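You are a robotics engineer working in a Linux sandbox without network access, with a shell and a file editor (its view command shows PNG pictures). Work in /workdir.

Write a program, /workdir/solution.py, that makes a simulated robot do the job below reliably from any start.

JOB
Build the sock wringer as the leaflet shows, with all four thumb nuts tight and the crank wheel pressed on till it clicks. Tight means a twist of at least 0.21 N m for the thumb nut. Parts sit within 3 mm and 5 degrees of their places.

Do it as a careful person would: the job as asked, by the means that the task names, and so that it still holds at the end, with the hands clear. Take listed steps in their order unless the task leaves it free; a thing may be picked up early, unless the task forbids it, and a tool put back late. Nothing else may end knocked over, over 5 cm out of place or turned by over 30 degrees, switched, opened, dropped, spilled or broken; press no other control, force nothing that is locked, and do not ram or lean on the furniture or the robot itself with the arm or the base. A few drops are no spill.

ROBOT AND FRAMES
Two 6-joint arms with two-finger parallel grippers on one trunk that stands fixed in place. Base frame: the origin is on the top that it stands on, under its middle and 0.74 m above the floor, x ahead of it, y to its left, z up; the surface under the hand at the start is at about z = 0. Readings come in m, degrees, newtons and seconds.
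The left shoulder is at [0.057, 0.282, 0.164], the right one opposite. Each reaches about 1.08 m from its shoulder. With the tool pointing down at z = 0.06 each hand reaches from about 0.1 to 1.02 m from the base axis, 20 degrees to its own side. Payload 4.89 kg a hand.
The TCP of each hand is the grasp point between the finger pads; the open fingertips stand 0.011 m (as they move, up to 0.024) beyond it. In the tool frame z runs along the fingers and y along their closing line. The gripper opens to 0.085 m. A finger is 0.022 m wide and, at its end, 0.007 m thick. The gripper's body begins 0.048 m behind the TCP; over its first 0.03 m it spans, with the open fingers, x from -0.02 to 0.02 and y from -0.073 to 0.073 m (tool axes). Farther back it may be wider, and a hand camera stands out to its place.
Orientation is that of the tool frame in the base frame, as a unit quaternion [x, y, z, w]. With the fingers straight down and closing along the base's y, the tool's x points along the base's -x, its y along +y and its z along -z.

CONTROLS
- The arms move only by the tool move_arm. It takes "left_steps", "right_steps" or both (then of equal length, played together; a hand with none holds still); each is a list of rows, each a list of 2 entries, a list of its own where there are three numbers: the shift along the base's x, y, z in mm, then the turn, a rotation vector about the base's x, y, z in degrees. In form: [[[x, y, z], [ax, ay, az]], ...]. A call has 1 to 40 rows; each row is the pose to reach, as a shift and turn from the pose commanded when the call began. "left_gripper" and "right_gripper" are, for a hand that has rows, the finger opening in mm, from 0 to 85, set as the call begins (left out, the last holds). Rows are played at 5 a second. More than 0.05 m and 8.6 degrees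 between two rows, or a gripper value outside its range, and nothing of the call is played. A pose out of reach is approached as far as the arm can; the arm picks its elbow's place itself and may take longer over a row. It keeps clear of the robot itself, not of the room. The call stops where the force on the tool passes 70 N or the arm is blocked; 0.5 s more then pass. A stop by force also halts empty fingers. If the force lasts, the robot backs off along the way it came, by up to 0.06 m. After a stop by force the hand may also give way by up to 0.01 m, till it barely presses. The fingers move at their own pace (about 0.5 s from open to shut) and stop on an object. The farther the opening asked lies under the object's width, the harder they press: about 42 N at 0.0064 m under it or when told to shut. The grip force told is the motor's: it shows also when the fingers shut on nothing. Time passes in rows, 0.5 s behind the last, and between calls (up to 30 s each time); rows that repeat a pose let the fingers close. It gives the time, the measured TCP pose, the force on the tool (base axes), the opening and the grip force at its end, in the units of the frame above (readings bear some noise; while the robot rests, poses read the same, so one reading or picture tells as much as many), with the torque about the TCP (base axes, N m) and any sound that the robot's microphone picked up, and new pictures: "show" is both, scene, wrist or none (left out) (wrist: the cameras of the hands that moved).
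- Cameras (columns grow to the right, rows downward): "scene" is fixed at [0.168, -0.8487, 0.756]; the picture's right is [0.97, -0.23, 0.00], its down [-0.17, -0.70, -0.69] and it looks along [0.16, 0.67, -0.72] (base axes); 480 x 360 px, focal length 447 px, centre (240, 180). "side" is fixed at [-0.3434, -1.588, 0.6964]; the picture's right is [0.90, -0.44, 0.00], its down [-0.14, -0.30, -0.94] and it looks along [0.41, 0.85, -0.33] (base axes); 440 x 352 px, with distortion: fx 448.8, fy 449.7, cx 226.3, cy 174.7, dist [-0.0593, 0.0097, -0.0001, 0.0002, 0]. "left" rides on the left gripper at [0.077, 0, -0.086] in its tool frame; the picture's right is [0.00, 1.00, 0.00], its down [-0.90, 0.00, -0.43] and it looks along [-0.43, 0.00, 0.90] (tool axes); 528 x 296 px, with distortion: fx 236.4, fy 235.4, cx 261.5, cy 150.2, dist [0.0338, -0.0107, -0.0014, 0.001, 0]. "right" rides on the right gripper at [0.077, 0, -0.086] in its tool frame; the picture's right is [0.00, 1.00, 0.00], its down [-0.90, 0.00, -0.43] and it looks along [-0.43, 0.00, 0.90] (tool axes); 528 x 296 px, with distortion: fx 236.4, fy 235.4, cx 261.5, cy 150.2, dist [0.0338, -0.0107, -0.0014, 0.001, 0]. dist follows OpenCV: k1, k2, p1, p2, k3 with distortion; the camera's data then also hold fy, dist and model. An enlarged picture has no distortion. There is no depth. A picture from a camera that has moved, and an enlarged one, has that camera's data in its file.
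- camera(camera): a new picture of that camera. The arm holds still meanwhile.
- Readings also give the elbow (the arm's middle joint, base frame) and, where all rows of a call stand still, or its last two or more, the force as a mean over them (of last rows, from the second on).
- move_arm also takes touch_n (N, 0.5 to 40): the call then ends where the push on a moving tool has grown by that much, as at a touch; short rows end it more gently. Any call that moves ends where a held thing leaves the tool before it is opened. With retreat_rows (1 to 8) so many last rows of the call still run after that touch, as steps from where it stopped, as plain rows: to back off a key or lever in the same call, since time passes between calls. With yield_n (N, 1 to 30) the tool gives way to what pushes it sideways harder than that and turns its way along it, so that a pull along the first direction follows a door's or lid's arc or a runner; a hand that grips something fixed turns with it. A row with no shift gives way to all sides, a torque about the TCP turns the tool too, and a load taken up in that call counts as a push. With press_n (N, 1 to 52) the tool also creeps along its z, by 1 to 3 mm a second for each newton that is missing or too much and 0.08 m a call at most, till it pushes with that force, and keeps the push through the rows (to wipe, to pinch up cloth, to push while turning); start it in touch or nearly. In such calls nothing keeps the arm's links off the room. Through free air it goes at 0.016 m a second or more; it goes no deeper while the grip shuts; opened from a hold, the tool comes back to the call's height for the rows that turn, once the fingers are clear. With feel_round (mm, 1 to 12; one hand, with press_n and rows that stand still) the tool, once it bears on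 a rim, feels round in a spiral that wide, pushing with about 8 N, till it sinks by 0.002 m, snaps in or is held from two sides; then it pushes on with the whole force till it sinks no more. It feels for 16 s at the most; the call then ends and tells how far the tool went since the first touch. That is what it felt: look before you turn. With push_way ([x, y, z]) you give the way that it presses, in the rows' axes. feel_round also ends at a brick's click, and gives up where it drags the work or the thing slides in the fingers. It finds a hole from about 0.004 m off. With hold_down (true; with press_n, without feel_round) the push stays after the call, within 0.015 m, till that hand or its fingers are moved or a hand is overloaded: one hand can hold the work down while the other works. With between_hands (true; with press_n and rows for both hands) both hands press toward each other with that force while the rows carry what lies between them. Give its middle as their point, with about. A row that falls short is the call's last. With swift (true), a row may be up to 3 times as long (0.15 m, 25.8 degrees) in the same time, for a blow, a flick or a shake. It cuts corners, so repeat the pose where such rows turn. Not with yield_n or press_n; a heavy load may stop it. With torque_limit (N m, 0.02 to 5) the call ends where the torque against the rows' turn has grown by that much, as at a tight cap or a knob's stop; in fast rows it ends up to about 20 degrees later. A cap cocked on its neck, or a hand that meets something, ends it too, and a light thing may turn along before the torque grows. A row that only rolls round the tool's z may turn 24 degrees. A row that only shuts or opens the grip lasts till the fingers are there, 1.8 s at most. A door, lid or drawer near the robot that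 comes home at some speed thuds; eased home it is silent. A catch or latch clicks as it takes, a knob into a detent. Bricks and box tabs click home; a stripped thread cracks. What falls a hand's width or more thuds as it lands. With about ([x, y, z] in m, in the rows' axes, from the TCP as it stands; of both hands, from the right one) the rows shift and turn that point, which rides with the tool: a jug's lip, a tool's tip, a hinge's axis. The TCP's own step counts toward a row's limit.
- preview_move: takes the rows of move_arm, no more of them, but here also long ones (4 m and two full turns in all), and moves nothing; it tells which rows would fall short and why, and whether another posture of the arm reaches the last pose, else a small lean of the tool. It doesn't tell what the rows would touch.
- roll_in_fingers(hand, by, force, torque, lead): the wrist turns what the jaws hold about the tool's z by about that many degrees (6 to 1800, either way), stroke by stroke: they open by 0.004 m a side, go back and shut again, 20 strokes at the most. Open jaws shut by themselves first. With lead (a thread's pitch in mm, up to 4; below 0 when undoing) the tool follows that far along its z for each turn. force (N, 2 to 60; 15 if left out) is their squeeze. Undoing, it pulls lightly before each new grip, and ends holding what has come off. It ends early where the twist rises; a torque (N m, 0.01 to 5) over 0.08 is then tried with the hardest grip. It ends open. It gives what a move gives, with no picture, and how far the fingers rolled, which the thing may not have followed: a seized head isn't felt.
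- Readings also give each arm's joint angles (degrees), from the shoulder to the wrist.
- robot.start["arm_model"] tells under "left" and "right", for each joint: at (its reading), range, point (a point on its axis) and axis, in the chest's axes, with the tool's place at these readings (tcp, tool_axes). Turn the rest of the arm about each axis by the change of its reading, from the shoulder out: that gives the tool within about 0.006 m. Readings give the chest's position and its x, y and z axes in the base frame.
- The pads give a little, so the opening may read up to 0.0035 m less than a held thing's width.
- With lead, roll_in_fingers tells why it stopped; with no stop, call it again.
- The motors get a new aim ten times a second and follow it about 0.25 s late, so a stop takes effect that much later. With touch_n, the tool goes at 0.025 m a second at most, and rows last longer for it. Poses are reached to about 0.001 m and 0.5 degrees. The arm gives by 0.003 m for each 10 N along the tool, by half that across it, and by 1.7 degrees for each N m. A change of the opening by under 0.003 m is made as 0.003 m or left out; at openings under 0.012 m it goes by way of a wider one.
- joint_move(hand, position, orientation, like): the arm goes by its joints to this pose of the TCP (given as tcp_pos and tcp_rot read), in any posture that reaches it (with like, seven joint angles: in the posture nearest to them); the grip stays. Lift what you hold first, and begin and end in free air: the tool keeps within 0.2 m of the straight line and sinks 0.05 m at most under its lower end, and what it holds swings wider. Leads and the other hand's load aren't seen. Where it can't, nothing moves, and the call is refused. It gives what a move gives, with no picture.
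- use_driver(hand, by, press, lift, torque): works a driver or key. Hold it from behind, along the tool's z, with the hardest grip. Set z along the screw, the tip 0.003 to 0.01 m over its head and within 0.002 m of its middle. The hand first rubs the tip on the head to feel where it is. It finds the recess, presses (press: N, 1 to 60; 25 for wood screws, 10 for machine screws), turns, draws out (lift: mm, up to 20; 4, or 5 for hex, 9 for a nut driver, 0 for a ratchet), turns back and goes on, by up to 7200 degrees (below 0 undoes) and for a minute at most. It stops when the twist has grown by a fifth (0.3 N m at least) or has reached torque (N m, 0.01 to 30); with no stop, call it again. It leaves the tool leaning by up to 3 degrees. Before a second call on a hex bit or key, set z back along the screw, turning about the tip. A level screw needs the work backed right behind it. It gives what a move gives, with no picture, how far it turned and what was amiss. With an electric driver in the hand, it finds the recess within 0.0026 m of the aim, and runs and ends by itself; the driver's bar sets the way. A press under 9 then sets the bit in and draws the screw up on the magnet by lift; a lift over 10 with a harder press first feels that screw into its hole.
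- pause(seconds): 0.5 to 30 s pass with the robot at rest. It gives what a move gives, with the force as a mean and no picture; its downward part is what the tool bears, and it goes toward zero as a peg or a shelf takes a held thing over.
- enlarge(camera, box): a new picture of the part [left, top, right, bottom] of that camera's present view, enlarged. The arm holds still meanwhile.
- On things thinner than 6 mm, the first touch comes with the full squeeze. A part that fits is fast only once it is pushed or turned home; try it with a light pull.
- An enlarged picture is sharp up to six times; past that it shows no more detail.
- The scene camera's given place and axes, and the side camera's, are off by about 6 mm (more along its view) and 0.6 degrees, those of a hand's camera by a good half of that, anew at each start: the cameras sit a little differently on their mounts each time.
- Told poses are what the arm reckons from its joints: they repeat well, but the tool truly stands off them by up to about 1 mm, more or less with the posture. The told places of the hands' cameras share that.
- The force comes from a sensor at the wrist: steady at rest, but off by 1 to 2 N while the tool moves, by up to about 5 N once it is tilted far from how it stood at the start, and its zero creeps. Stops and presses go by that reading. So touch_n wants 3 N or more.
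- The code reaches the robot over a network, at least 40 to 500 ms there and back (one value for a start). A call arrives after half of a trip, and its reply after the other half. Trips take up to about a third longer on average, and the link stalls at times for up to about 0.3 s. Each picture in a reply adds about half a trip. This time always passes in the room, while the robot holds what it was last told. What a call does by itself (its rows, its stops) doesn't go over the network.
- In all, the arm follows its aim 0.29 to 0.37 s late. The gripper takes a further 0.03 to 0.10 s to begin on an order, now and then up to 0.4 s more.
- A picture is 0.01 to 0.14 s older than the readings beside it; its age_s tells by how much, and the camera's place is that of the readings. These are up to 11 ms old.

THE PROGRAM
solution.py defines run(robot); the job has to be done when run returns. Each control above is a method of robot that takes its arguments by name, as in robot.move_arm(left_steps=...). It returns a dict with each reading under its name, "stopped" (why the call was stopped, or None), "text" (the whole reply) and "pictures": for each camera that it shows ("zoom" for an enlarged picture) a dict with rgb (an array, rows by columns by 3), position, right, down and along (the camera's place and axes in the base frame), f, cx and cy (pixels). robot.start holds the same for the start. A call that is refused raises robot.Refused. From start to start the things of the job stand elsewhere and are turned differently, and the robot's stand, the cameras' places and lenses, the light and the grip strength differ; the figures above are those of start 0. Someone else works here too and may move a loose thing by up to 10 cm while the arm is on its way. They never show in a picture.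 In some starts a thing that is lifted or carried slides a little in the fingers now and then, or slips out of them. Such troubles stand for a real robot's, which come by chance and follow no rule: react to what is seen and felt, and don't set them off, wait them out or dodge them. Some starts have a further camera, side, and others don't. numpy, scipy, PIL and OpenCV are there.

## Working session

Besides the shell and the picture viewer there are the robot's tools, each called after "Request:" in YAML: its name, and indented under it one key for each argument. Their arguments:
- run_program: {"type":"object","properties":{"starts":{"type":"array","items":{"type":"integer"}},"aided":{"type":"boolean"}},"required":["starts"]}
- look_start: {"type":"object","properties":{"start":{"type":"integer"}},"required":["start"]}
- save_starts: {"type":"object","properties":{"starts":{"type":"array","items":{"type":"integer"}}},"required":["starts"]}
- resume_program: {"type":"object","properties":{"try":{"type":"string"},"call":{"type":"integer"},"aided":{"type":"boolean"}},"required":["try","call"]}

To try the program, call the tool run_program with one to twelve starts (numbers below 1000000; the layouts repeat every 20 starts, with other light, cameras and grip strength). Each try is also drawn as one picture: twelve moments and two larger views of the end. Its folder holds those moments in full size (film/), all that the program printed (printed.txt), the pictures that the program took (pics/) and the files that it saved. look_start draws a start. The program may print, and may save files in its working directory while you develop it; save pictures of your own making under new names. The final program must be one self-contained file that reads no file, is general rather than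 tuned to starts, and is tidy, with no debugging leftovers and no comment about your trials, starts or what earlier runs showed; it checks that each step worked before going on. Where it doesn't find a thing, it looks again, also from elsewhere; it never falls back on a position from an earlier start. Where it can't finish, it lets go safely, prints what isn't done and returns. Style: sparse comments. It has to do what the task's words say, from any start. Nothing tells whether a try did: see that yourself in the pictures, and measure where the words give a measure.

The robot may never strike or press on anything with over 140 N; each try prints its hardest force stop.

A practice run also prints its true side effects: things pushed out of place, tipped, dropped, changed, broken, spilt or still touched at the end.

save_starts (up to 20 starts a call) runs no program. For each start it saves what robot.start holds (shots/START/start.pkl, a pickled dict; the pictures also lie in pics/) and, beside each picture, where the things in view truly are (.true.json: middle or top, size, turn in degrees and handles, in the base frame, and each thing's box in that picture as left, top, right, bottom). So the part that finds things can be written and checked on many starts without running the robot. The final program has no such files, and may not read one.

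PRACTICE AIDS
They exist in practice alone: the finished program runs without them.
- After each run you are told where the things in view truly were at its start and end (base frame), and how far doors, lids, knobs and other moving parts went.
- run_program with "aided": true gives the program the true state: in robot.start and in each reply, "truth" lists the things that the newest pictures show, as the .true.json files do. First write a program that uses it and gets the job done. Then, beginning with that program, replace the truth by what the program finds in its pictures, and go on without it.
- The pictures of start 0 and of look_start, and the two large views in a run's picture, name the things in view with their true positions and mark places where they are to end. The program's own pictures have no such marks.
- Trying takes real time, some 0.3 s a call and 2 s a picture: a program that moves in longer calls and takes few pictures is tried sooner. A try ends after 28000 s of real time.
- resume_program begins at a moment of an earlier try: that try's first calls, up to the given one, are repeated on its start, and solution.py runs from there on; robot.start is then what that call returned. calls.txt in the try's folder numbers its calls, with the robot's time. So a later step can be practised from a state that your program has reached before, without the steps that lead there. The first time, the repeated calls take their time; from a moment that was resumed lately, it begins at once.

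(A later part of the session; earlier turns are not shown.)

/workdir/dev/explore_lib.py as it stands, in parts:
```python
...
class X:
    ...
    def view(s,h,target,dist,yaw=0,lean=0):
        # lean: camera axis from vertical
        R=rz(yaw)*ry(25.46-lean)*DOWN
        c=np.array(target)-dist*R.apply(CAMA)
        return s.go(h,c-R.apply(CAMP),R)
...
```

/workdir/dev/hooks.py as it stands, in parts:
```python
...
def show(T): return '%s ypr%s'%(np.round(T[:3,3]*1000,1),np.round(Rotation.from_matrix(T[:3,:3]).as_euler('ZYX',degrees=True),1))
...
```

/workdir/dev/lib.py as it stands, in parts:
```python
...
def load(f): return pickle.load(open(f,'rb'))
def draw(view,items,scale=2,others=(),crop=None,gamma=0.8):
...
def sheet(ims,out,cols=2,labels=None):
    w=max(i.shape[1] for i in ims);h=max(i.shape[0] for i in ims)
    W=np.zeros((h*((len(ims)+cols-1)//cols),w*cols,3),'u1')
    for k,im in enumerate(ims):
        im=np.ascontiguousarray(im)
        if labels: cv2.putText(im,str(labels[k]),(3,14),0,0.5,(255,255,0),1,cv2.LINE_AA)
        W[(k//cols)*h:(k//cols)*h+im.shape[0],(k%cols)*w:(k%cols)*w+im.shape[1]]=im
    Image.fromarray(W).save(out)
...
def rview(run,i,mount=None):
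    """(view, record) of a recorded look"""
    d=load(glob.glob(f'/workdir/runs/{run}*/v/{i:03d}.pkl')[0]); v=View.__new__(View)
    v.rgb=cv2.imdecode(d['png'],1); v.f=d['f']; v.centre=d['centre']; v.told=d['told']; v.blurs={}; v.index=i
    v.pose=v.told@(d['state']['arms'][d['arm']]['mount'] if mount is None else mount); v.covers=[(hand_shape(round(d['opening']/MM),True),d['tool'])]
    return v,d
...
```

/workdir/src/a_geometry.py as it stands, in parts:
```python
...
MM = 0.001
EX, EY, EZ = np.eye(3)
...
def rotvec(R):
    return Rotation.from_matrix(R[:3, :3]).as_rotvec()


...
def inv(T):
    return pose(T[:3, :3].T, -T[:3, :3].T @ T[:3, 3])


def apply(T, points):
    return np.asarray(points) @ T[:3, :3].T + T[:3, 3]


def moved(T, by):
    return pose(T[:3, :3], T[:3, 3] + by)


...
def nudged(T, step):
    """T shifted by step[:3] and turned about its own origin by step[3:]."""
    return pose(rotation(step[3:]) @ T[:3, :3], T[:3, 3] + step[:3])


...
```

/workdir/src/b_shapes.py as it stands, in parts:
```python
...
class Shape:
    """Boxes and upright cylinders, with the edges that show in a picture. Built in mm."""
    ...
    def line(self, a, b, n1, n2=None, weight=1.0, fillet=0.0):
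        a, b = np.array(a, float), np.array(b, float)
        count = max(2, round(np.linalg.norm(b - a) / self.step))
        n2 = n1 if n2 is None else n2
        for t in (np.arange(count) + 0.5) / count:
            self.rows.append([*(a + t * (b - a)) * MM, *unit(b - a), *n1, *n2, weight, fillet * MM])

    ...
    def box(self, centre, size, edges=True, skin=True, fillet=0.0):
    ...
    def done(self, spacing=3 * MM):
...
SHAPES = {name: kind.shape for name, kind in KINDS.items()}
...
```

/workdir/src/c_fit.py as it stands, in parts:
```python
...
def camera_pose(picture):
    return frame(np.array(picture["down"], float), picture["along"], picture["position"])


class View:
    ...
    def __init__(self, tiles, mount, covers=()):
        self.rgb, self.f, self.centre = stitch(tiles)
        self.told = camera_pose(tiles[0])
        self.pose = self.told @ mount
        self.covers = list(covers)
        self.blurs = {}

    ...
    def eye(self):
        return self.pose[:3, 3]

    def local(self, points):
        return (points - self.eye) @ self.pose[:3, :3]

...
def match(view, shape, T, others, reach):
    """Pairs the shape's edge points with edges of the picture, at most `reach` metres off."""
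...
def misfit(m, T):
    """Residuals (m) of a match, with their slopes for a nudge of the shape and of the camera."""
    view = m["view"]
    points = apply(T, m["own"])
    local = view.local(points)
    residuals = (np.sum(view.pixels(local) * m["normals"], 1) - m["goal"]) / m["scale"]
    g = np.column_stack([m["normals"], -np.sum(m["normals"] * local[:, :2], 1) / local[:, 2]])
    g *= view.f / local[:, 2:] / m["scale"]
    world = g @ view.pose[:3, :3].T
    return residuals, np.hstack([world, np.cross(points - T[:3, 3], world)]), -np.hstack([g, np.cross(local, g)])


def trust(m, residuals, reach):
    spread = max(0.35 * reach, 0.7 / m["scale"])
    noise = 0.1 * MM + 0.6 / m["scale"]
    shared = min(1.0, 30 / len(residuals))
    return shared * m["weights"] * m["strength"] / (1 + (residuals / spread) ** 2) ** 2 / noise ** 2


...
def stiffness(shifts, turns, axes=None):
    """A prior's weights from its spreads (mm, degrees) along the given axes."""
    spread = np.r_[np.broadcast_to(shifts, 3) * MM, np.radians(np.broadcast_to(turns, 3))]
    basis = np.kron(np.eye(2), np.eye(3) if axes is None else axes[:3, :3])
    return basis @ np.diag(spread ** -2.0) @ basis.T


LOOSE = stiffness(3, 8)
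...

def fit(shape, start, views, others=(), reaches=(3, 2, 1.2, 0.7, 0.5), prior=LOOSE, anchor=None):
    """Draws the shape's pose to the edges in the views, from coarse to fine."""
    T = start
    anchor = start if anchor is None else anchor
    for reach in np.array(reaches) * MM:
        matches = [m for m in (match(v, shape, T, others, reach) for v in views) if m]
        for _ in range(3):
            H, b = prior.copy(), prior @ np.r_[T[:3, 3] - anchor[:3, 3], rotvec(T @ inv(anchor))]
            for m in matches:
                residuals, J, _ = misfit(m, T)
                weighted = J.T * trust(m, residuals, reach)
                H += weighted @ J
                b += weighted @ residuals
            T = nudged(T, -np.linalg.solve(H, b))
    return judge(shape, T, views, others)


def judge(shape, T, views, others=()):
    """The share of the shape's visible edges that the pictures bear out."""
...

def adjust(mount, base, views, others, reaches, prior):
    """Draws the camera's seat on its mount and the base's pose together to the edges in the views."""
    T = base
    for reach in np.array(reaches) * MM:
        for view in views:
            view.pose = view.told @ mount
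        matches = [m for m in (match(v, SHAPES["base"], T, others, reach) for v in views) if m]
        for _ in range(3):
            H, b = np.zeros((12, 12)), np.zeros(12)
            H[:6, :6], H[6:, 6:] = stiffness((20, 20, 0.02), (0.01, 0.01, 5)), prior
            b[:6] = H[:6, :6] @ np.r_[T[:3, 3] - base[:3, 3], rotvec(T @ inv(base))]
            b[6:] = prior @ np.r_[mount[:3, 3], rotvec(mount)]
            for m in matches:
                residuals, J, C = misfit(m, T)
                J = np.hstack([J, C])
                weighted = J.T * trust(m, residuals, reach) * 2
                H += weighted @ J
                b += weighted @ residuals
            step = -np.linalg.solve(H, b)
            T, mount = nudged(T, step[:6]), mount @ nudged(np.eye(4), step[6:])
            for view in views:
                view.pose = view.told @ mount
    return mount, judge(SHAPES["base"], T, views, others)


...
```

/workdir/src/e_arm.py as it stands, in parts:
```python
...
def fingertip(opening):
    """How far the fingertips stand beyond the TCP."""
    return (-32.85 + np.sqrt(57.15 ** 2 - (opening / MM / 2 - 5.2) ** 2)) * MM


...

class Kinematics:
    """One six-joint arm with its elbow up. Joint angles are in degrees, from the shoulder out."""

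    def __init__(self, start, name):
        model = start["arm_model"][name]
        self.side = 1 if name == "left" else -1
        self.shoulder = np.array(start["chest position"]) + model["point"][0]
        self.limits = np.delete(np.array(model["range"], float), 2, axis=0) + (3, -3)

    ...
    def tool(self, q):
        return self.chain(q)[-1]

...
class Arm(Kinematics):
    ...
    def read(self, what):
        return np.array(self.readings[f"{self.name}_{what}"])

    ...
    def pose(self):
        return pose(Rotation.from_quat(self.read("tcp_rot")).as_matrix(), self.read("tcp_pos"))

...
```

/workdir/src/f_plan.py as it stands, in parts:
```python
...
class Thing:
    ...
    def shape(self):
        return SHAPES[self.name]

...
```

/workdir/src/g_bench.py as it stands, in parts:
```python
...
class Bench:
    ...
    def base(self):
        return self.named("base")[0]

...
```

View /workdir/pics/a.png

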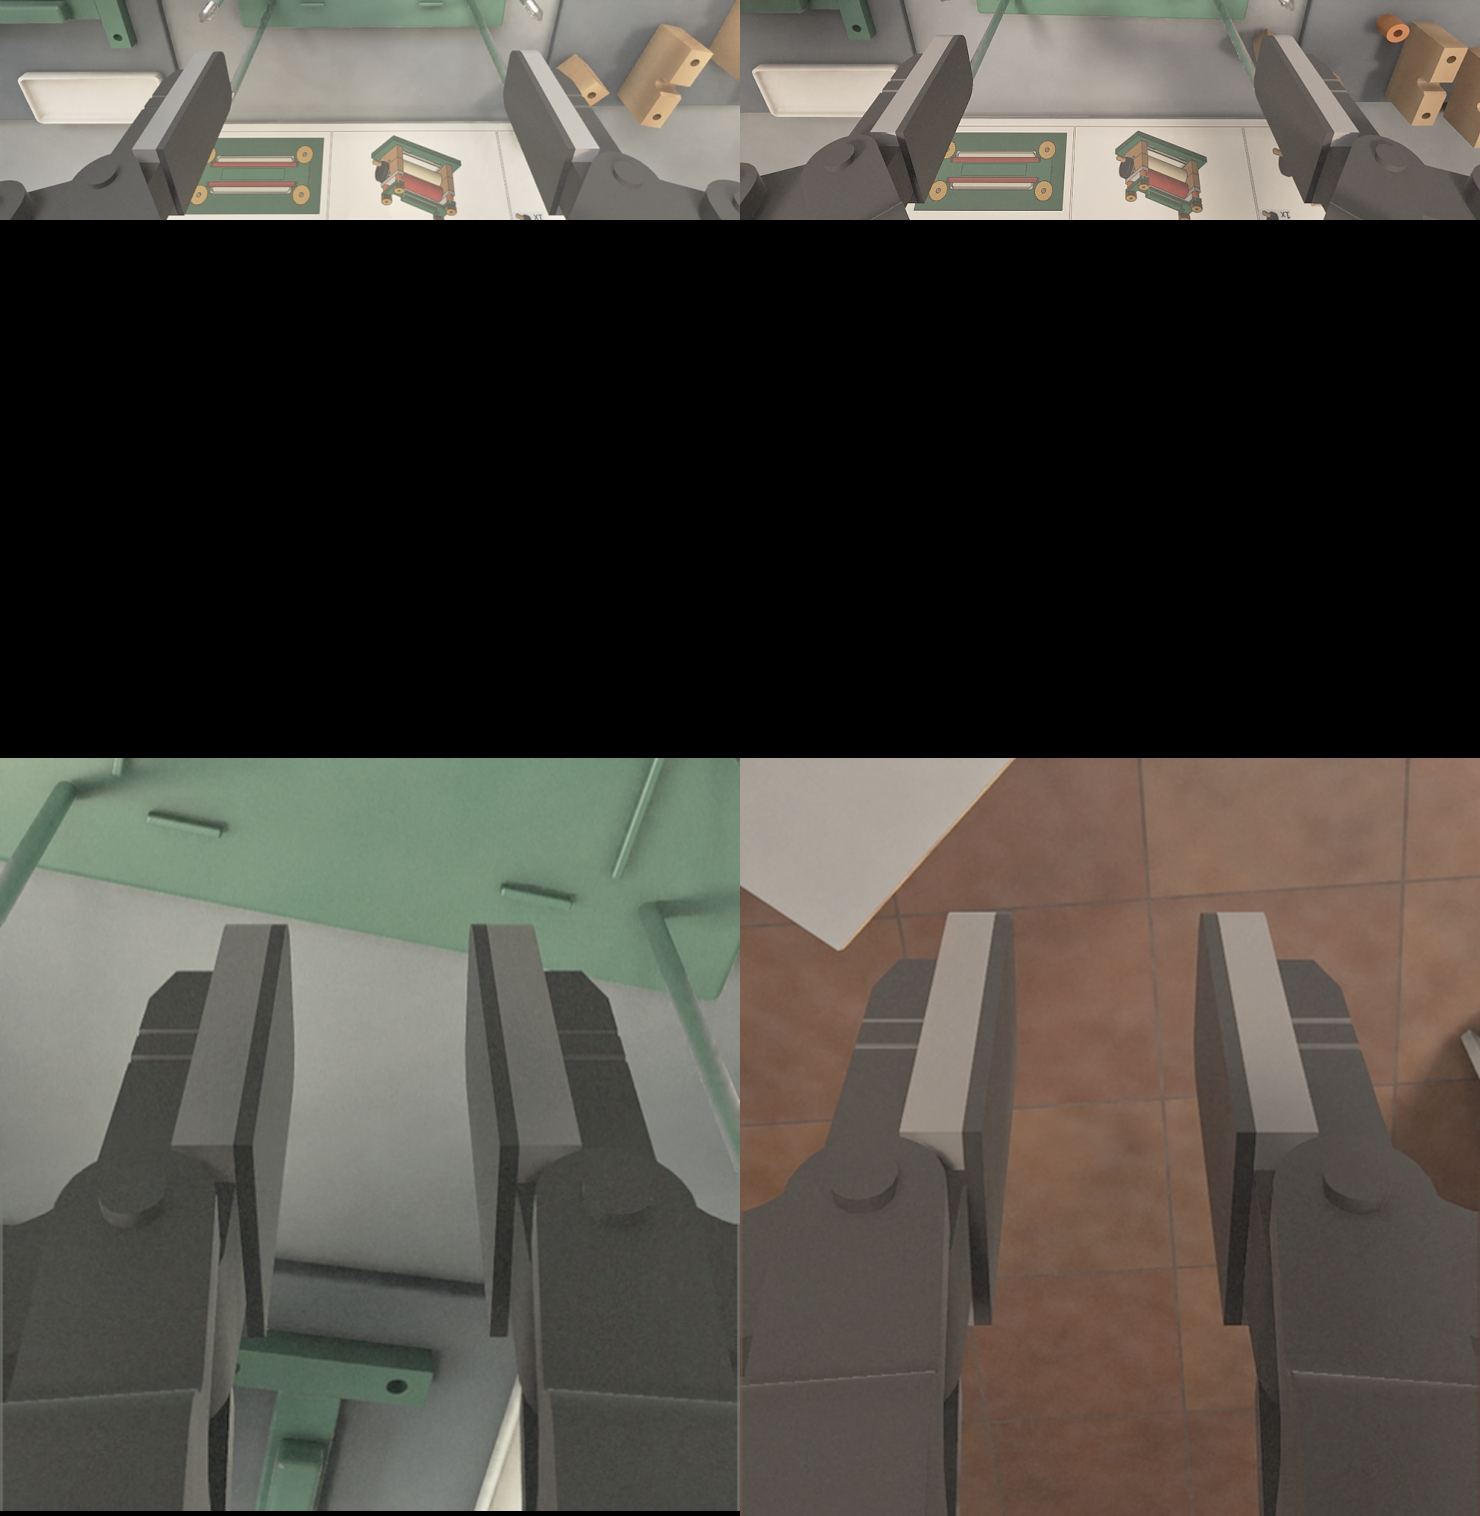

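```bash
cd /workdir; cat > dev/t24.py <<'EOF'
exec(open('/workdir/dev/lib.py').read())
def finger(op,P):
    a0,a1,a2,L,r,dz=P
    s=Shape(1.5); h=op*500; tip=fingertip(op)*1000+dz
    for k in (-1,1):
        s.line((11,k*(h+a1),tip-L+1),(11,k*(h+a1),tip-4),EX,weight=1.001)
        s.line((11,k*(h+a2),tip-L+1),(11,k*(h+a2),tip-4),EX,weight=1.002)
        s.line((-11,k*(h+a0),tip-L+1),(-11,k*(h+a0),tip-4),-k*EY,weight=1.003)
        for w in range(3):
            s.line((11,k*(h+a1+.5),tip-L),(11,k*(h+a2-.5),tip-L),EX,weight=1.004)
            s.line((11,k*(h+.3),tip),(11,k*(h+a2-.5),tip),EX,EZ,weight=1.005,fillet=r)
        s.line((-10,k*(h+a0),tip-L),(10,k*(h+a0),tip-L),-k*EY,weight=1.006)
        s.line((11,k*(h+a0),tip-L+1),(11,k*(h+a0),tip-4),EX,weight=1.007)
    s.box((0,0,0),(1,1,1),edges=False,skin=False); return s.done()
def fitmount(M,recs,P,reaches):
    for reach in np.array(reaches)*MM:
        for v,d in recs: v.pose=v.told@M
        ms=[(match(v,finger(d['opening'],P),d['tool'],[],reach),d['tool']) for v,d in recs]
        for _ in range(3):
            H=stiffness(4,0.3); b=H@np.r_[M[:3,3],rotvec(M)]
            for m,T in ms:
                res,J,C=misfit(m,T); w=C.T*trust(m,res,reach); H=H+w@C; b=b+w@res
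            M=M@nudged(np.eye(4),-np.linalg.solve(H,b))
            for v,d in recs: v.pose=v.told@M
    return M,ms
if __name__=='__main__':
    P=[float(x) for x in sys.argv[1:]] ; ims=[]; allres={}
    for run in ('018_start5','018_start12','018_start15','018_start18'):
        n=len(glob.glob(f'runs/{run}/v/*'))
        for arm,ids in (('left',[7,9,11,13,n]),('right',[15,17,19,21,n-1])):
            recs=[rview(run,i) for i in ids]; M0=recs[-1][1]['state']['arms'][arm]['mount']
            for v,d in recs: v.covers=[]
            M,ms=fitmount(M0,recs,P,(2,1.5,1,.6,.4,.3))
            for m,T in ms:
                res=misfit(m,T); sg=np.sign(res[1][:,:3]@T[:3,:3])
                for c in range(1,8):
                    k=(np.abs(m['weights']-1-c/1000)<1e-5)&(m['strength']>.5)&(np.abs(res[0])<.6*MM)
                    g=(res[1][:,:3]@T[:3,:3]); g=g[:,2] if c in(4,5,6) else g[:,1]*np.sign(m['own'][:,1])
                    allres.setdefault((c,m['view'].rgb.shape[1]<600),[]).extend((-res[0]/g)[k]*1000)
            print(run,arm,np.round(M[:3,3]*1000,2),np.round(np.degrees(rotvec(M)),2),' was',np.round(M0[:3,3]*1000,2),np.round(np.degrees(rotvec(M0)),2),[round(float(judge(finger(d['opening'],P),d['tool'],[v]).support),2) for v,d in recs])
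            if arm=='left': v,d=recs[-1]; ims.append(draw(v,[(finger(d['opening'],P),d['tool'])],1,gamma=.6)[80:440,80:450])
    for k in sorted(allres): print(k,len(allres[k]),'%.2f +- %.2f'%(np.median(allres[k]),np.std(allres[k])))
    sheet(ims,'pics/a.png',4)
EOF
python3 dev/t24.py 0 1.5 7.5 37.5 2.5 0
```

```text
018_start5 left [ 0.88 -3.58 -0.64] [0.07 0.   0.32]  was [ 1.02 -2.92 -1.11] [ 0.02 -0.24  0.1 ] [0.58, 0.36, 0.41, 0.49, 0.28]
018_start5 right [-0.75  2.59 -3.62] [ 0.01 -0.04  0.13]  was [-1.07  2.36 -3.17] [-0.03 -0.08  0.12] [0.55, 0.53, 0.24, 0.5, 0.6]
018_start12 left [-1.29  0.94  0.78] [ 0.    0.11 -0.32]  was [-1.61  0.25  1.37] [-0.08  0.28 -0.21] [0.55, 0.61, 0.58, 0.49, 0.5]
018_start12 right [ 0.35 -0.34 -3.61] [ 0.02 -0.05 -0.15]  was [ 0.82 -1.02 -3.88] [ 0.06 -0.18  0.02] [0.43, 0.55, 0.54, 0.44, 0.55]
018_start15 left [-2.43  0.42 -3.2 ] [-0.1  -0.05 -0.28]  was [-2.41  0.7  -3.76] [ 0.2  -0.12 -0.21] [0.63, 0.46, 0.32, 0.43, 0.5]
018_start15 right [0.79 0.67 0.56] [ 0.09 -0.01  0.24]  was [0.69 1.26 1.53] [ 0.23 -0.17  0.32] [0.29, 0.5, 0.56, 0.44, 0.58]
018_start18 left [-0.84  0.33  3.49] [ 0.02 -0.15  0.02]  was [-1.24 -0.61  3.72] [-0.16 -0.12 -0.37] [0.57, 0.51, 0.41, 0.46, 0.61]
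018_start18 right [-1.33  1.45  0.23] [-0.03  0.01  0.01]  was [-1.23  1.74  0.12] [-0.01  0.08 -0.03] [0.58, 0.43, 0.35, 0.3, 0.5]
(1, False) 852 0.02 +- 0.18
(1, True) 311 0.02 +- 0.11
(2, False) 369 -0.01 +- 0.20
(2, True) 27 -0.07 +- 0.18
(3, False) 873 0.04 +- 0.19
(3, True) 14 0.17 +- 0.13
(4, False) 189 0.04 +- 0.23
(4, True) 81 0.08 +- 0.20
(5, False) 303 -0.30 +- 0.30
(5, True) 63 0.00 +- 0.33
(6, False) 389 0.01 +- 0.23
(6, True) 67 0.70 +- 0.87
(7, False) 688 -0.03 +- 0.18
(7, True) 256 -0.04 +- 0.13
```

View /workdir/pics/a.png

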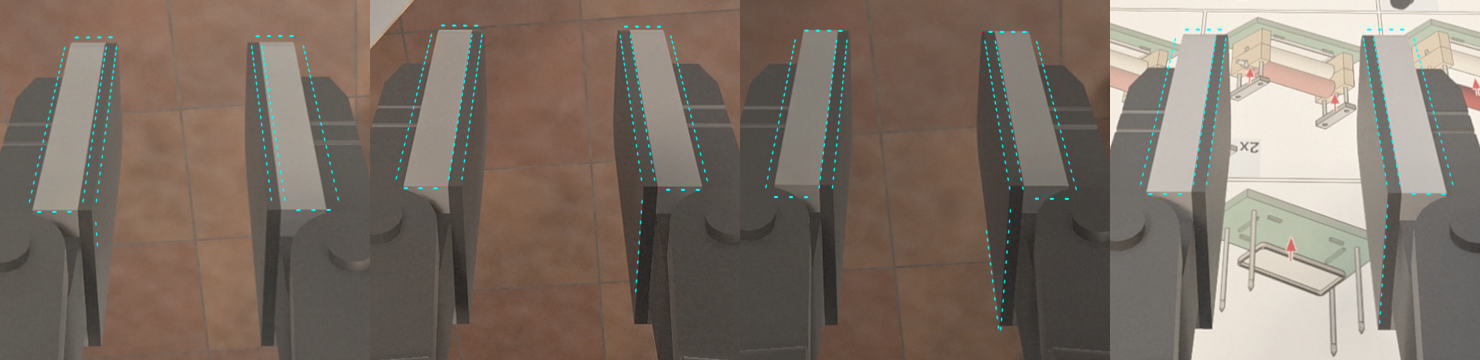

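```bash
cd /workdir; sed -i "s/v,d=recs\[-1\]; ims.append(draw(v,\[(finger(d\['opening'\],P),d\['tool'\])\],1,gamma=.6)\[80:440,80:450\])/v,d=recs[0]; ims.append(draw(v,[(finger(d['opening'],P),d['tool'])],2,gamma=.6)[80:560,300:670])/" dev/t24.py; python3 dev/t24.py 0 1.5 6.65 37.5 4 0
```

```text
018_start5 left [ 1.1  -2.85 -0.85] [0.08 0.02 0.13]  was [ 1.02 -2.92 -1.11] [ 0.02 -0.24  0.1 ] [0.53, 0.61, 0.6, 0.27, 0.47]
018_start5 right [-0.74  2.62 -3.62] [ 0.01 -0.05  0.06]  was [-1.07  2.36 -3.17] [-0.03 -0.08  0.12] [0.7, 0.58, 0.22, 0.7, 0.82]
018_start12 left [-1.4   1.03  0.68] [ 0.04  0.16 -0.33]  was [-1.61  0.25  1.37] [-0.08  0.28 -0.21] [0.69, 0.81, 0.74, 0.48, 0.81]
018_start12 right [ 0.35 -0.07 -4.14] [ 0.07 -0.05 -0.16]  was [ 0.82 -1.02 -3.88] [ 0.06 -0.18  0.02] [0.49, 0.73, 0.75, 0.6, 0.83]
018_start15 left [-2.48  1.07 -4.49] [-0.02 -0.07 -0.39]  was [-2.41  0.7  -3.76] [ 0.2  -0.12 -0.21] [0.84, 0.43, 0.26, 0.59, 0.75]
018_start15 right [0.95 0.82 0.83] [-0.11 -0.01  0.28]  was [0.69 1.26 1.53] [ 0.23 -0.17  0.32] [0.21, 0.42, 0.66, 0.54, 0.87]
018_start18 left [-0.8   0.42  3.38] [ 0.06 -0.18  0.03]  was [-1.24 -0.61  3.72] [-0.16 -0.12 -0.37] [0.76, 0.54, 0.25, 0.46, 0.88]
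018_start18 right [-1.35  1.64  0.11] [ 0.03 -0.02 -0.12]  was [-1.23  1.74  0.12] [-0.01  0.08 -0.03] [0.77, 0.53, 0.38, 0.4, 0.77]
(1, False) 870 0.04 +- 0.18
(1, True) 352 0.04 +- 0.09
(2, False) 862 -0.05 +- 0.21
(2, True) 334 -0.08 +- 0.11
(3, False) 885 0.05 +- 0.20
(3, True) 15 0.16 +- 0.10
(4, False) 267 0.09 +- 0.23
(4, True) 96 0.07 +- 0.18
(5, False) 483 -0.14 +- 0.42
(5, True) 120 -0.04 +- 0.21
(6, False) 386 -0.02 +- 0.25
(6, True) 76 0.21 +- 0.57
(7, False) 690 -0.01 +- 0.18
(7, True) 261 -0.02 +- 0.08
```

View /workdir/pics/a.png

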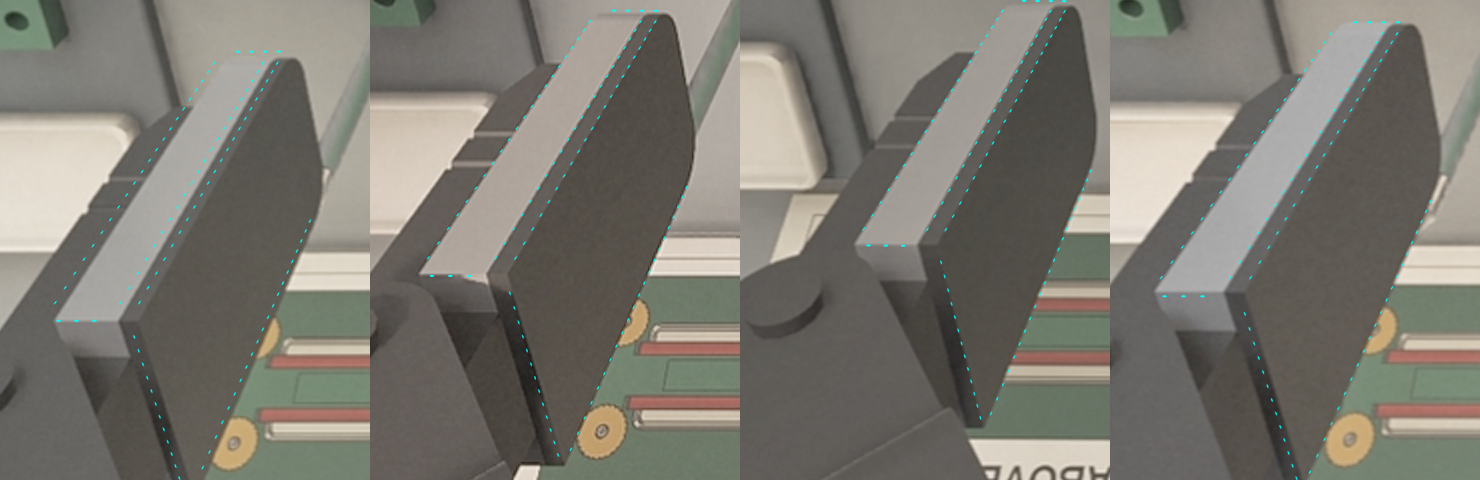

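```bash
cd /workdir; cat > dev/t25.py <<'EOF'
exec(open('/workdir/dev/lib.py').read())
for run in ('018_start5','018_start15'):
    st=load(f'runs/{run}/start.pkl')
    for i in range(6,22):
        v,d=rview(run,i); a=d['arm']; T0=pose(Rotation.from_quat(st[a+'_tcp_rot']).as_matrix(),st[a+'_tcp_pos']); C=inv(T0)@camera_pose(st['pictures'][a])
        E=v.told@inv(C); print(run,i,a,np.round((E[:3,3]-d['tool'][:3,3])*1000,2),np.round(np.degrees(rotvec(E@inv(d['tool']))),2),v.rgb.shape)
EOF
python3 dev/t25.py; python3 - <<'EOF'
import pickle
st=pickle.load(open('/workdir/runs/018_start5/start.pkl','rb')); print({k:v for k,v in st['pictures']['left'].items() if k!='rgb'})
EOF
head -30 runs/018_start5/calls.txt | cut -c1-200; ls runs/018_start5/pics | head -5; cat runs/018_start5/pics/$(ls runs/018_start5/pics | grep json | sed -n 20p)
```

```text
018_start5 6 left [-0.22  0.08 -0.04] [-0.04 -0.05  0.04] (559, 992, 3)
018_start5 7 left [-0.33  0.18 -0.05] [-0.04 -0.05  0.04] (295, 994, 3)
018_start5 8 left [ 0.38 -0.58 -0.19] [-0.13  0.02 -0.03] (560, 527, 3)
018_start5 9 left [ 0.4  -0.59 -0.19] [-0.14  0.01 -0.04] (295, 994, 3)
018_start5 10 left [ 1.18 -0.49 -0.39] [-0.21 -0.01  0.1 ] (561, 994, 3)
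018_start5 11 left [ 1.07 -0.49 -0.39] [-0.21 -0.    0.11] (295, 994, 3)
018_start5 12 left [0.75 0.97 0.1 ] [-0.03 -0.07  0.05] (561, 527, 3)
018_start5 13 left [ 0.72  0.97 -0.01] [-0.03 -0.07  0.03] (295, 994, 3)
018_start5 14 right [0.22 0.2  0.  ] [-0.01 -0.03  0.12] (560, 995, 3)
018_start5 15 right [ 0.19  0.09 -0.02] [-0.02 -0.01  0.13] (295, 994, 3)
018_start5 16 right [-0.61  0.02  0.03] [-0.06  0.11  0.08] (563, 528, 3)
018_start5 17 right [-0.59  0.02  0.04] [-0.06  0.11  0.05] (295, 994, 3)
018_start5 18 right [-0.94 -1.1   0.26] [-0.16  0.06  0.01] (560, 991, 3)
018_start5 19 right [-0.92 -1.07  0.35] [-0.16  0.06 -0.01] (295, 994, 3)
018_start5 20 right [ 0.51 -0.45  0.02] [-0.05 -0.06 -0.01] (561, 527, 3)
018_start5 21 right [ 0.53 -0.44  0.01] [-0.04 -0.06  0.01] (295, 994, 3)
018_start15 6 left [ 0.03 -0.35 -0.03] [-0.02  0.02  0.06] (560, 527, 3)
018_start15 7 left [ 0.13 -0.27  0.07] [-0.05  0.02  0.06] (295, 995, 3)
018_start15 8 left [-0.45 -0.29  0.6 ] [ 0.18 -0.06  0.09] (559, 993, 3)
018_start15 9 left [-0.5  -0.3   0.59] [ 0.17 -0.06  0.07] (295, 995, 3)
018_start15 10 left [-0.54 -0.98  0.07] [0.17 0.21 0.1 ] (518, 527, 3)
018_start15 11 left [-0.55 -1.    0.07] [0.17 0.22 0.12] (295, 995, 3)
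018_start15 12 left [-0.42 -0.67  0.02] [-0.07  0.16  0.04] (560, 995, 3)
018_start15 13 left [-0.35 -0.68  0.02] [-0.07  0.16  0.02] (295, 995, 3)
018_start15 14 right [ 0.25 -0.13 -0.12] [0.04 0.05 0.09] (563, 527, 3)
018_start15 15 right [ 0.44 -0.13 -0.13] [0.04 0.06 0.08] (295, 995, 3)
018_start15 16 right [ 0.59  0.49 -0.01] [0.1  0.06 0.05] (561, 997, 3)
018_start15 17 right [ 0.63  0.58 -0.01] [0.1  0.06 0.03] (295, 995, 3)
018_start15 18 right [-0.1   1.12 -0.14] [0.11 0.17 0.13] (518, 527, 3)
018_start15 19 right [-0.09  1.05 -0.04] [0.12 0.17 0.11] (295, 995, 3)
018_start15 20 right [-1.05  0.33 -0.22] [-0.04  0.17  0.13] (560, 994, 3)
018_start15 21 right [-1.02  0.23 -0.21] [-0.04  0.17  0.15] (295, 995, 3)
{'position': array([0.5554, 0.2974, 0.4187]), 'right': array([ 0.0011,  1.    , -0.0014]), 'down': array([ 9.023e-01, -4.000e-04,  4.310e-01]), 'along': array([ 0.431 , -0.0017, -0.9023]), 'f': 236.4, 'cx': 261.5, 'cy': 150.2, 'fy': 235.4, 'dist': array([ 0.0338, -0.0107, -0.0014,  0.001 ,  0.    ]), 'model': 'radial', 'age_s': 0.048}
1 1.7 s move_arm
2 3.5 s move_arm
3 6.6 s move_arm
4 9.2 s move_arm
5 9.4 s enlarge
6 9.7 s enlarge
7 10.0 s enlarge
8 10.2 s enlarge
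9 13.6 s move_arm
10 13.8 s enlarge
11 14.1 s enlarge
12 14.4 s enlarge
13 14.7 s enlarge
14 15.0 s enlarge
15 15.2 s enlarge
16 18.5 s move_arm
17 18.7 s enlarge
18 19.0 s enlarge
19 19.3 s enlarge
20 19.5 s enlarge
21 19.8 s enlarge
22 20.1 s enlarge
23 24.2 s move_arm
24 27.5 s move_arm
25 27.6 s enlarge
26 28.1 s enlarge
27 28.3 s enlarge
28 28.6 s enlarge
29 28.9 s enlarge
30 29.2 s enlarge
000_left.json
000_left.png
000_right.json
000_right.png
000_scene.json
{"position": [0.3298, -0.0996, 0.4503], "right": [-0.0028, 1.0, -0.0041], "down": [0.972, 0.0037, 0.2349], "along": [0.2349, -0.0033, -0.972], "f": 661.9, "cx": -206.8, "cy": 153.9, "age_s": 0.028}
```

```bash
cd /workdir; python3 - <<'EOF'
p='dev/lib.py'; s=open(p).read()
s=s.replace("""    v.pose=v.told@(d""","""    st=load(glob.glob(f'/workdir/runs/{run}*/start.pkl')[0]); a=d['arm']
    d['tool']=v.told@inv(inv(pose(Rotation.from_quat(st[a+'_tcp_rot']).as_matrix(),st[a+'_tcp_pos']))@camera_pose(st['pictures'][a]))
    v.pose=v.told@(d""")
open(p,'w').write(s)
EOF
python3 dev/t24.py 0 1.5 6.6 37.5 4 0;  python3 dev/t24.py 0 1.5 6.6 37.5 5 0 | tail -14
```

```text
018_start5 left [ 1.28 -3.68 -1.58] [-0.05 -0.15  0.17]  was [ 1.02 -2.92 -1.11] [ 0.02 -0.24  0.1 ] [0.87, 0.87, 0.78, 0.85, 0.67]
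018_start5 right [-0.4   3.11 -3.95] [-0.09 -0.04  0.11]  was [-1.07  2.36 -3.17] [-0.03 -0.08  0.12] [0.87, 0.86, 0.77, 0.79, 0.78]
018_start12 left [-1.17  1.93  0.96] [-0.02  0.12 -0.15]  was [-1.61  0.25  1.37] [-0.08  0.28 -0.21] [0.85, 0.87, 0.81, 0.84, 0.72]
018_start12 right [ 0.93 -0.26 -4.65] [ 0.05 -0.11  0.03]  was [ 0.82 -1.02 -3.88] [ 0.06 -0.18  0.02] [0.85, 0.84, 0.83, 0.79, 0.77]
018_start15 left [-2.49  1.42 -4.79] [ 0.01 -0.08 -0.22]  was [-2.41  0.7  -3.76] [ 0.2  -0.12 -0.21] [0.88, 0.82, 0.8, 0.84, 0.71]
018_start15 right [0.06 1.03 1.03] [-0.06 -0.14  0.06]  was [0.69 1.26 1.53] [ 0.23 -0.17  0.32] [0.87, 0.82, 0.76, 0.79, 0.78]
018_start18 left [-1.41  0.57  3.14] [-0.06 -0.21 -0.3 ]  was [-1.24 -0.61  3.72] [-0.16 -0.12 -0.37] [0.88, 0.86, 0.78, 0.81, 0.79]
018_start18 right [-1.56  1.49 -0.09] [-0.23  0.06 -0.13]  was [-1.23  1.74  0.12] [-0.01  0.08 -0.03] [0.9, 0.87, 0.79, 0.76, 0.68]
(1, False) 1408 0.04 +- 0.02
(1, True) 352 0.01 +- 0.03
(2, False) 1348 -0.03 +- 0.04
(2, True) 348 -0.08 +- 0.04
(3, False) 1355 0.07 +- 0.05
(3, True) 12 -0.04 +- 0.08
(4, False) 570 -0.01 +- 0.03
(4, True) 126 -0.41 +- 0.02
(5, False) 156 -0.68 +- 0.20
(5, True) 21 -0.48 +- 0.43
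(6, False) 809 0.02 +- 0.04
(6, True) 77 -0.09 +- 0.23
(7, False) 1040 -0.02 +- 0.03
(7, True) 263 -0.05 +- 0.06
(1, False) 1408 0.05 +- 0.02
(1, True) 352 0.02 +- 0.03
(2, False) 1346 -0.02 +- 0.04
(2, True) 348 -0.07 +- 0.03
(3, False) 1351 0.07 +- 0.05
(3, True) 12 -0.03 +- 0.08
(4, False) 570 -0.01 +- 0.03
(4, True) 141 -0.39 +- 0.03
(5, False) 759 -0.15 +- 0.19
(5, True) 186 -0.42 +- 0.13
(6, False) 805 0.06 +- 0.05
(6, True) 78 -0.07 +- 0.24
(7, False) 1046 -0.01 +- 0.03
(7, True) 266 -0.05 +- 0.07
```

```bash
cd /workdir; cat > dev/t26.py <<'EOF'
exec(open('/workdir/dev/t24.py').read().split("if __name__")[0])
def joint(M,base,views,recs,P,reaches,wf=1):
    T=base
    for reach in np.array(reaches)*MM:
        for v in views+[r[0] for r in recs]: v.pose=v.told@M
        ms=[m for m in (match(v,SHAPES['base'],T,[],reach) for v in views) if m]
        fs=[(match(v,finger(0.085,P),d['tool'],[],min(reach,.6*MM)),d['tool']) for v,d in recs]
        for _ in range(3):
            H,b=np.zeros((12,12)),np.zeros(12); H[:6,:6],H[6:,6:]=stiffness((20,20,.02),(.01,.01,5)),stiffness(4,.3)
            b[:6]=H[:6,:6]@np.r_[T[:3,3]-base[:3,3],rotvec(T@inv(base))]; b[6:]=H[6:,6:]@np.r_[M[:3,3],rotvec(M)]
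            for m in ms:
                r,J,C=misfit(m,T); J=np.hstack([J,C]); w=J.T*trust(m,r,reach)*2; H+=w@J; b+=w@r
            for m,U in fs:
                r,J,C=misfit(m,U); J=np.hstack([0*J,C]); w=J.T*trust(m,r,reach)*wf; H+=w@J; b+=w@r
            st=-np.linalg.solve(H,b); T,M=nudged(T,st[:6]),M@nudged(np.eye(4),st[6:])
            for v in views+[r[0] for r in recs]: v.pose=v.told@M
    return M,judge(SHAPES['base'],T,views)
if __name__=='__main__':
  P=[float(x) for x in sys.argv[1:]]; D=[]
  for run in ('018_start5','018_start12','018_start15','018_start18'):
    n=len(glob.glob(f'runs/{run}/v/*')); last=rview(run,n)[1]['state']; base=[t[1] for t in last['things'] if t[0]=='base'][0]
    for arm,ids,more in (('left',[7,9,11,13],[4,5]),('right',[15,17,19,21],[2,3])):
        recs=[rview(run,i) for i in ids[:1]]; M0=last['arms'][arm]['mount']; views=[rview(run,i-1)[0] for i in ids]+[rview(run,i)[0] for i in more]
        for v,d in recs: v.covers=[]
        Mf,_=fitmount(M0,recs,P,(2,1.5,1,.6,.4,.3))
        Mj,f=joint(Mf,base,views,recs,P,(2,1.2,.7,.5,.5),4)
        C=inv(recs[0][1]['tool'])@recs[0][0].told; pts=np.array([(0,0,.02),(0,0,.16)])
        e=lambda M:(apply(C@M@inv(Mj)@inv(C),pts)-pts).ravel()*1000
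        D.append(e(Mf)); print(run[9:],arm,np.round(Mj[:3,3]*1000,2),np.round(np.degrees(rotvec(Mj)),2),'fing',np.round(e(Mf),2),'base',np.round(e(M0),2),show(f.pose)[:50],round(f.support,3))
  print(np.mean(D,0),np.std(D,0))
EOF
python3 dev/t26.py 0.05 1.53 6.58 37.5 5.3 0
```

```text
5 left [ 1.59 -3.87 -1.55] [-0.16 -0.32  0.15] fing [0.08 0.08 0.   0.36 0.66 0.  ] base [-0.71 -0.36  0.24 -0.28 -0.24  0.24] [ 345.61 -130.23    0.  ] ypr[-89.96   0.    -0.   0.651
5 right [ 0.11  3.5  -4.13] [ 0.12 -0.29  0.15] fing [-0.12  0.06 -0.03 -0.62  0.6  -0.03] base [ 0.3  -0.69  1.14 -0.08 -0.26  1.14] [ 344.88 -130.7     0.  ] ypr[-90.06   0.    -0.   0.677
12 left [-1.57  2.38  0.75] [ 0.24  0.28 -0.24] fing [-0.17  0.   -0.02 -0.87 -0.38 -0.03] base [ 1.06 -0.05  1.06  0.28 -0.02  1.06] [342.25  16.59   0.01] ypr[88.54  0.01  0.  ] 0.71
12 right [ 1.14 -0.09 -4.76] [ 0.16 -0.23  0.01] fing [-0.1   0.06 -0.04 -0.47  0.48 -0.04] base [ 0.26 -0.2   1.05  0.01 -0.09  1.05] [341.87  16.28   0.01] ypr[88.37  0.01  0.01] 0.723
15 left [-2.73  1.73 -4.96] [ 0.18 -0.   -0.32] fing [-0.12  0.04 -0.02 -0.63  0.01 -0.02] base [ 0.46  0.    1.55  0.51 -0.15  1.55] [ 364.47 -113.52    0.  ] ypr[-3.52  0.    0.01] 0.482
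15 right [-0.04  1.35  0.85] [ 0.12 -0.06  0.14] fing [-0.11 -0.07 -0.   -0.59 -0.17 -0.  ] base [-0.    0.42  0.8   0.27  0.38  0.8 ] [ 364.18 -112.26    0.  ] ypr[-3.44  0.01  0.01] 0.641
18 left [-1.86  0.72  3.07] [ 0.03 -0.01 -0.39] fing [-0.01  0.06 -0.09 -0.08 -0.01 -0.09] base [0.57 0.37 0.91 0.11 0.15 0.91] [ 344.57 -134.16    0.01] ypr[-86.07   0.01  -0.01 0.644
18 right [-1.65  1.88 -0.29] [-0.02  0.14 -0.04] fing [-0.05 -0.06 -0.05 -0.3  -0.35 -0.05] base [-0.04  0.28  0.44 -0.03  0.15  0.44] [ 343.59 -134.29    0.01] ypr[-86.39   0.01  -0.01 0.662
[-0.0746  0.0221 -0.0318 -0.4001  0.1042 -0.0329] [0.0739 0.0527 0.0278 0.3625 0.3929 0.0274]
```

```bash
cd /workdir; cat > dev/t27.py <<'EOF'
src=open('/workdir/dev/t26.py').read().split("if __name__=='__main__':\n  P")[0].replace('(20,20,.02),(.01,.01,5)','(20,20,3),(.01,.01,5)').replace('stiffness(4,.3)','stiffness(8,1)')
exec(src)
exec(open('/workdir/dev/t24.py').read().split("if __name__")[0].replace('stiffness(4,0.3)','stiffness(20,2)'))
P=[float(x) for x in sys.argv[1:]]; D=[]
for run in ('018_start5','018_start12','018_start15','018_start18'):
    n=len(glob.glob(f'runs/{run}/v/*')); last=rview(run,n)[1]['state']; base=[t[1] for t in last['things'] if t[0]=='base'][0]
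    for arm,ids,more in (('left',[7,9,11,13],[4,5]),('right',[15,17,19,21],[2,3])):
        recs=[rview(run,i) for i in ids]; M0=last['arms'][arm]['mount']; views=[rview(run,i-1)[0] for i in ids]+[rview(run,i)[0] for i in more]
        for v,d in recs: v.covers=[]
        Ma,_=fitmount(M0,recs,P,(2,1.5,1,.6,.4,.3))
        Ms=[fitmount(Ma,[r],P,(.5,.3))[0] for r in recs]
        Mj,f=joint(Ma,base,views,recs[:1],P,(3,2,1.2,.7,.5,.5),1)
        R=np.degrees([rotvec(M) for M in Ms]); rj=np.degrees(rotvec(Mj)); D.append(R-rj)
        print(run[9:],arm,'joint',np.round(rj,2),'finger',np.round(R.mean(0),2),'+-',np.round(R.std(0),2),show(f.pose)[:30],round(f.support,3))
D=np.vstack(D); print(np.mean(D,0),np.std(D,0))
EOF
python3 dev/t27.py 0.05 1.53 6.58 37.5 5.3 0
```

```text
5 left joint [-0.18 -0.35  0.15] finger [-0.11 -0.24  0.21] +- [0.04 0.02 0.01] [ 345.7  -130.2     0.63] ypr[ 0.667
5 right joint [ 0.13 -0.27  0.15] finger [-0.13 -0.06  0.12] +- [0.02 0.02 0.01] [ 344.89 -130.68    0.48] ypr[ 0.691
12 left joint [ 0.18  0.28 -0.2 ] finger [-0.07  0.17 -0.17] +- [0.02 0.02 0.01] [342.25  16.62   1.16] ypr[88. 0.721
12 right joint [ 0.15 -0.23  0.  ] finger [ 0.09 -0.14  0.03] +- [0.02 0.02 0.01] [341.92  16.21   0.94] ypr[88. 0.743
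15 left joint [ 0.31 -0.04 -0.53] finger [ 0.   -0.1  -0.22] +- [0.06 0.01 0.02] [ 364.98 -114.26    0.49] ypr[ 0.622
15 right joint [ 0.19 -0.06  0.26] finger [-0.13 -0.19  0.07] +- [0.04 0.04 0.03] [ 364.19 -112.21    1.13] ypr[ 0.7
18 left joint [ 0.01 -0.02 -0.38] finger [-0.11 -0.24 -0.31] +- [0.04 0.03 0.02] [ 344.56 -134.05    0.73] ypr[ 0.658
18 right joint [-0.09  0.2  -0.12] finger [-0.45  0.19 -0.2 ] +- [0.06 0.02 0.01] [ 343.51 -134.22    0.84] ypr[ 0.671
[-0.2001 -0.014   0.0231] [0.1451 0.1394 0.1329]
```

```bash
cd /workdir; python3 - <<'EOF'
import re
p='src/c_fit.py'; s=open(p).read()
s=s[:s.index('\n\ndef adjust(')]
s=s.replace('''    """Residuals (m) of a match, with their slopes for a nudge of the shape and of the camera."""''','''    """Residuals (m) of a match, with their slopes for a nudge of the shape."""''')
s=s.replace('''    g *= view.f / local[:, 2:] / m["scale"]
    world = g @ view.pose[:3, :3].T
    return residuals, np.hstack([world, np.cross(points - T[:3, 3], world)]), -np.hstack([g, np.cross(local, g)])
''','''    g = g * view.f / local[:, 2:] / m["scale"] @ view.pose[:3, :3].T
    return residuals, np.hstack([g, np.cross(points - T[:3, 3], g)])
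''')
s=s.replace("residuals, J, _ = misfit(m, T)","residuals, J = misfit(m, T)")
s=s.replace('''        self.told = camera_pose(tiles[0])
        self.pose = self.told @ mount
''','''        self.pose = camera_pose(tiles[0]) @ mount
''')
s=s.replace("prior=LOOSE, anchor=None):","prior=LOOSE):").replace("""    anchor = start if anchor is None else anchor
""","").replace("T[:3, 3] - anchor[:3, 3], rotvec(T @ inv(anchor))","T[:3, 3] - start[:3, 3], rotvec(T @ inv(start))")
open(p,'w').write(s)

p='src/e_arm.py'; s=open(p).read()
s=s.replace('''    return (-32.85 +''','''    return (-32.5 +''')
s=s.replace('''class Kinematics:''','''def make_pads():
    """The edges of the wide open finger pads that the hand's camera sees."""
    s = Shape(1.5)
    rear, tip = -26.4, 11.1
    for side in (-1, 1):
        inner, seam, outer = side * 42.55, side * 44.03, side * 49.08
        s.box((0, (inner + outer) / 2, (rear + tip) / 2), (22, 6.5, tip - rear), edges=False, skin=False)
        for x, y, normal in ((11, inner, EX), (11, seam, EX), (11, outer, EX), (-11, inner, -side * EY)):
            s.line((x, y, rear + 1), (x, y, tip - 5), normal)
        s.line((-10, inner, rear), (10, inner, rear), -side * EY)
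        s.line((11, seam + side / 2, rear), (11, outer - side / 2, rear), EX, weight=3)
        s.line((11, inner + side / 2, tip), (11, outer - side / 2, tip), EX, EZ, weight=3, fillet=FILLET)
    return s.done()


class Kinematics:''')
open(p,'w').write(s)
p='dev/lib.py'; s=open(p).read()
open(p,'w').write(s)
EOF
cat > dev/t28.py <<'EOF'
exec(open('/workdir/dev/lib.py').read())
rng=np.random.default_rng(0)
def seat(view,tool):
    steps=itertools.product((-5,-2.5,0,2.5,5),(-5,-2.5,0,2.5,5),(-2.5,2.5))
    starts=[moved(tool,view.pose[:3,:3]@s*MM) for s in steps]
    best=max((fit(PADS,T,[view],reaches=(2,1.2,.7,.4),prior=stiffness(3,.3)) for T in starts),key=lambda f:f.support)
    best=fit(PADS,best.pose,[view],reaches=(.5,.3,.3),prior=stiffness(20,2))
    return inv(view.pose)@tool@inv(best.pose)@view.pose,best.support
for FILLET in map(float,sys.argv[1:]):
  PADS=make_pads(); R=[]
  for run in ('018_start5','018_start12','018_start15','018_start18'):
    for ids in ([7,9,11,13],[15,17,19,21]):
        out=[]
        for i in ids:
            v,d=rview(run,i,np.eye(4)); v.covers=[]; t=time.time()
            M,s=seat(v,d['tool']); out.append(np.r_[M[:3,3]*1000,np.degrees(rotvec(M)),s])
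        print(run[9:],np.round(np.mean(out,0),2),np.round(np.ptp(out,axis=0),2),'%.1fs'%(time.time()-t)); R.append(np.mean(out,0))
  print(FILLET,np.mean(R,0))
EOF
python3 dev/t28.py 5.3 5.7
```

```text
5 [ 1.5  -4.1  -1.   -0.12 -0.24  0.22  0.9 ] [0.12 0.16 0.05 0.11 0.04 0.03 0.1 ] 0.5s
5 [-0.36  2.75 -3.4  -0.13 -0.05  0.12  0.89] [0.11 0.08 0.04 0.05 0.05 0.04 0.1 ] 0.5s
12 [-1.32  1.56  1.51 -0.07  0.18 -0.18  0.9 ] [0.09 0.08 0.02 0.06 0.05 0.02 0.05] 0.5s
12 [ 0.94 -0.9  -3.18  0.12 -0.13  0.01  0.8 ] [0.2  0.87 1.94 0.07 0.07 0.05 0.19] 0.5s
15 [-2.47  1.12 -4.26  0.   -0.1  -0.23  0.9 ] [0.07 0.25 0.07 0.15 0.03 0.04 0.04] 0.5s
15 [ 0.17  0.65  1.61 -0.12 -0.19  0.07  0.87] [0.28 0.2  0.05 0.13 0.11 0.06 0.09] 0.5s
18 [-1.35  0.21  3.71 -0.11 -0.24 -0.32  0.9 ] [0.2  0.17 0.04 0.11 0.08 0.05 0.08] 0.5s
18 [-1.89  0.86  0.55 -0.45  0.19 -0.2   0.88] [0.14 0.24 0.04 0.16 0.06 0.03 0.12] 0.5s
5.3 [-0.5964  0.2707 -0.5576 -0.1114 -0.0733 -0.063   0.8776]
5 [ 1.54 -4.32 -0.93 -0.26 -0.26  0.23  0.9 ] [0.13 0.12 0.03 0.07 0.04 0.04 0.1 ] 0.5s
5 [-0.37  2.56 -3.36 -0.26 -0.05  0.11  0.89] [0.1  0.08 0.03 0.06 0.04 0.02 0.09] 0.5s
12 [-1.29  1.38  1.57 -0.2   0.17 -0.17  0.9 ] [0.13 0.16 0.06 0.11 0.07 0.02 0.05] 0.5s
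12 [ 0.9  -1.16 -2.68  0.1  -0.12 -0.01  0.75] [0.17 0.58 1.85 0.28 0.06 0.06 0.15] 0.5s
15 [-2.48  0.96 -4.22 -0.1  -0.09 -0.23  0.9 ] [0.15 0.07 0.06 0.05 0.05 0.06 0.04] 0.5s
15 [ 0.23  0.5   1.66 -0.22 -0.22  0.09  0.87] [0.23 0.16 0.05 0.11 0.09 0.05 0.08] 0.5s
18 [-1.29  0.04  3.76 -0.23 -0.26 -0.3   0.9 ] [0.27 0.14 0.07 0.1  0.1  0.07 0.07] 0.5s
18 [-1.88  0.62  0.61 -0.61  0.19 -0.19  0.88] [0.14 0.07 0.01 0.04 0.06 0.02 0.11] 0.5s
5.7 [-0.5784  0.0723 -0.449  -0.2238 -0.0802 -0.0577  0.873 ]
```

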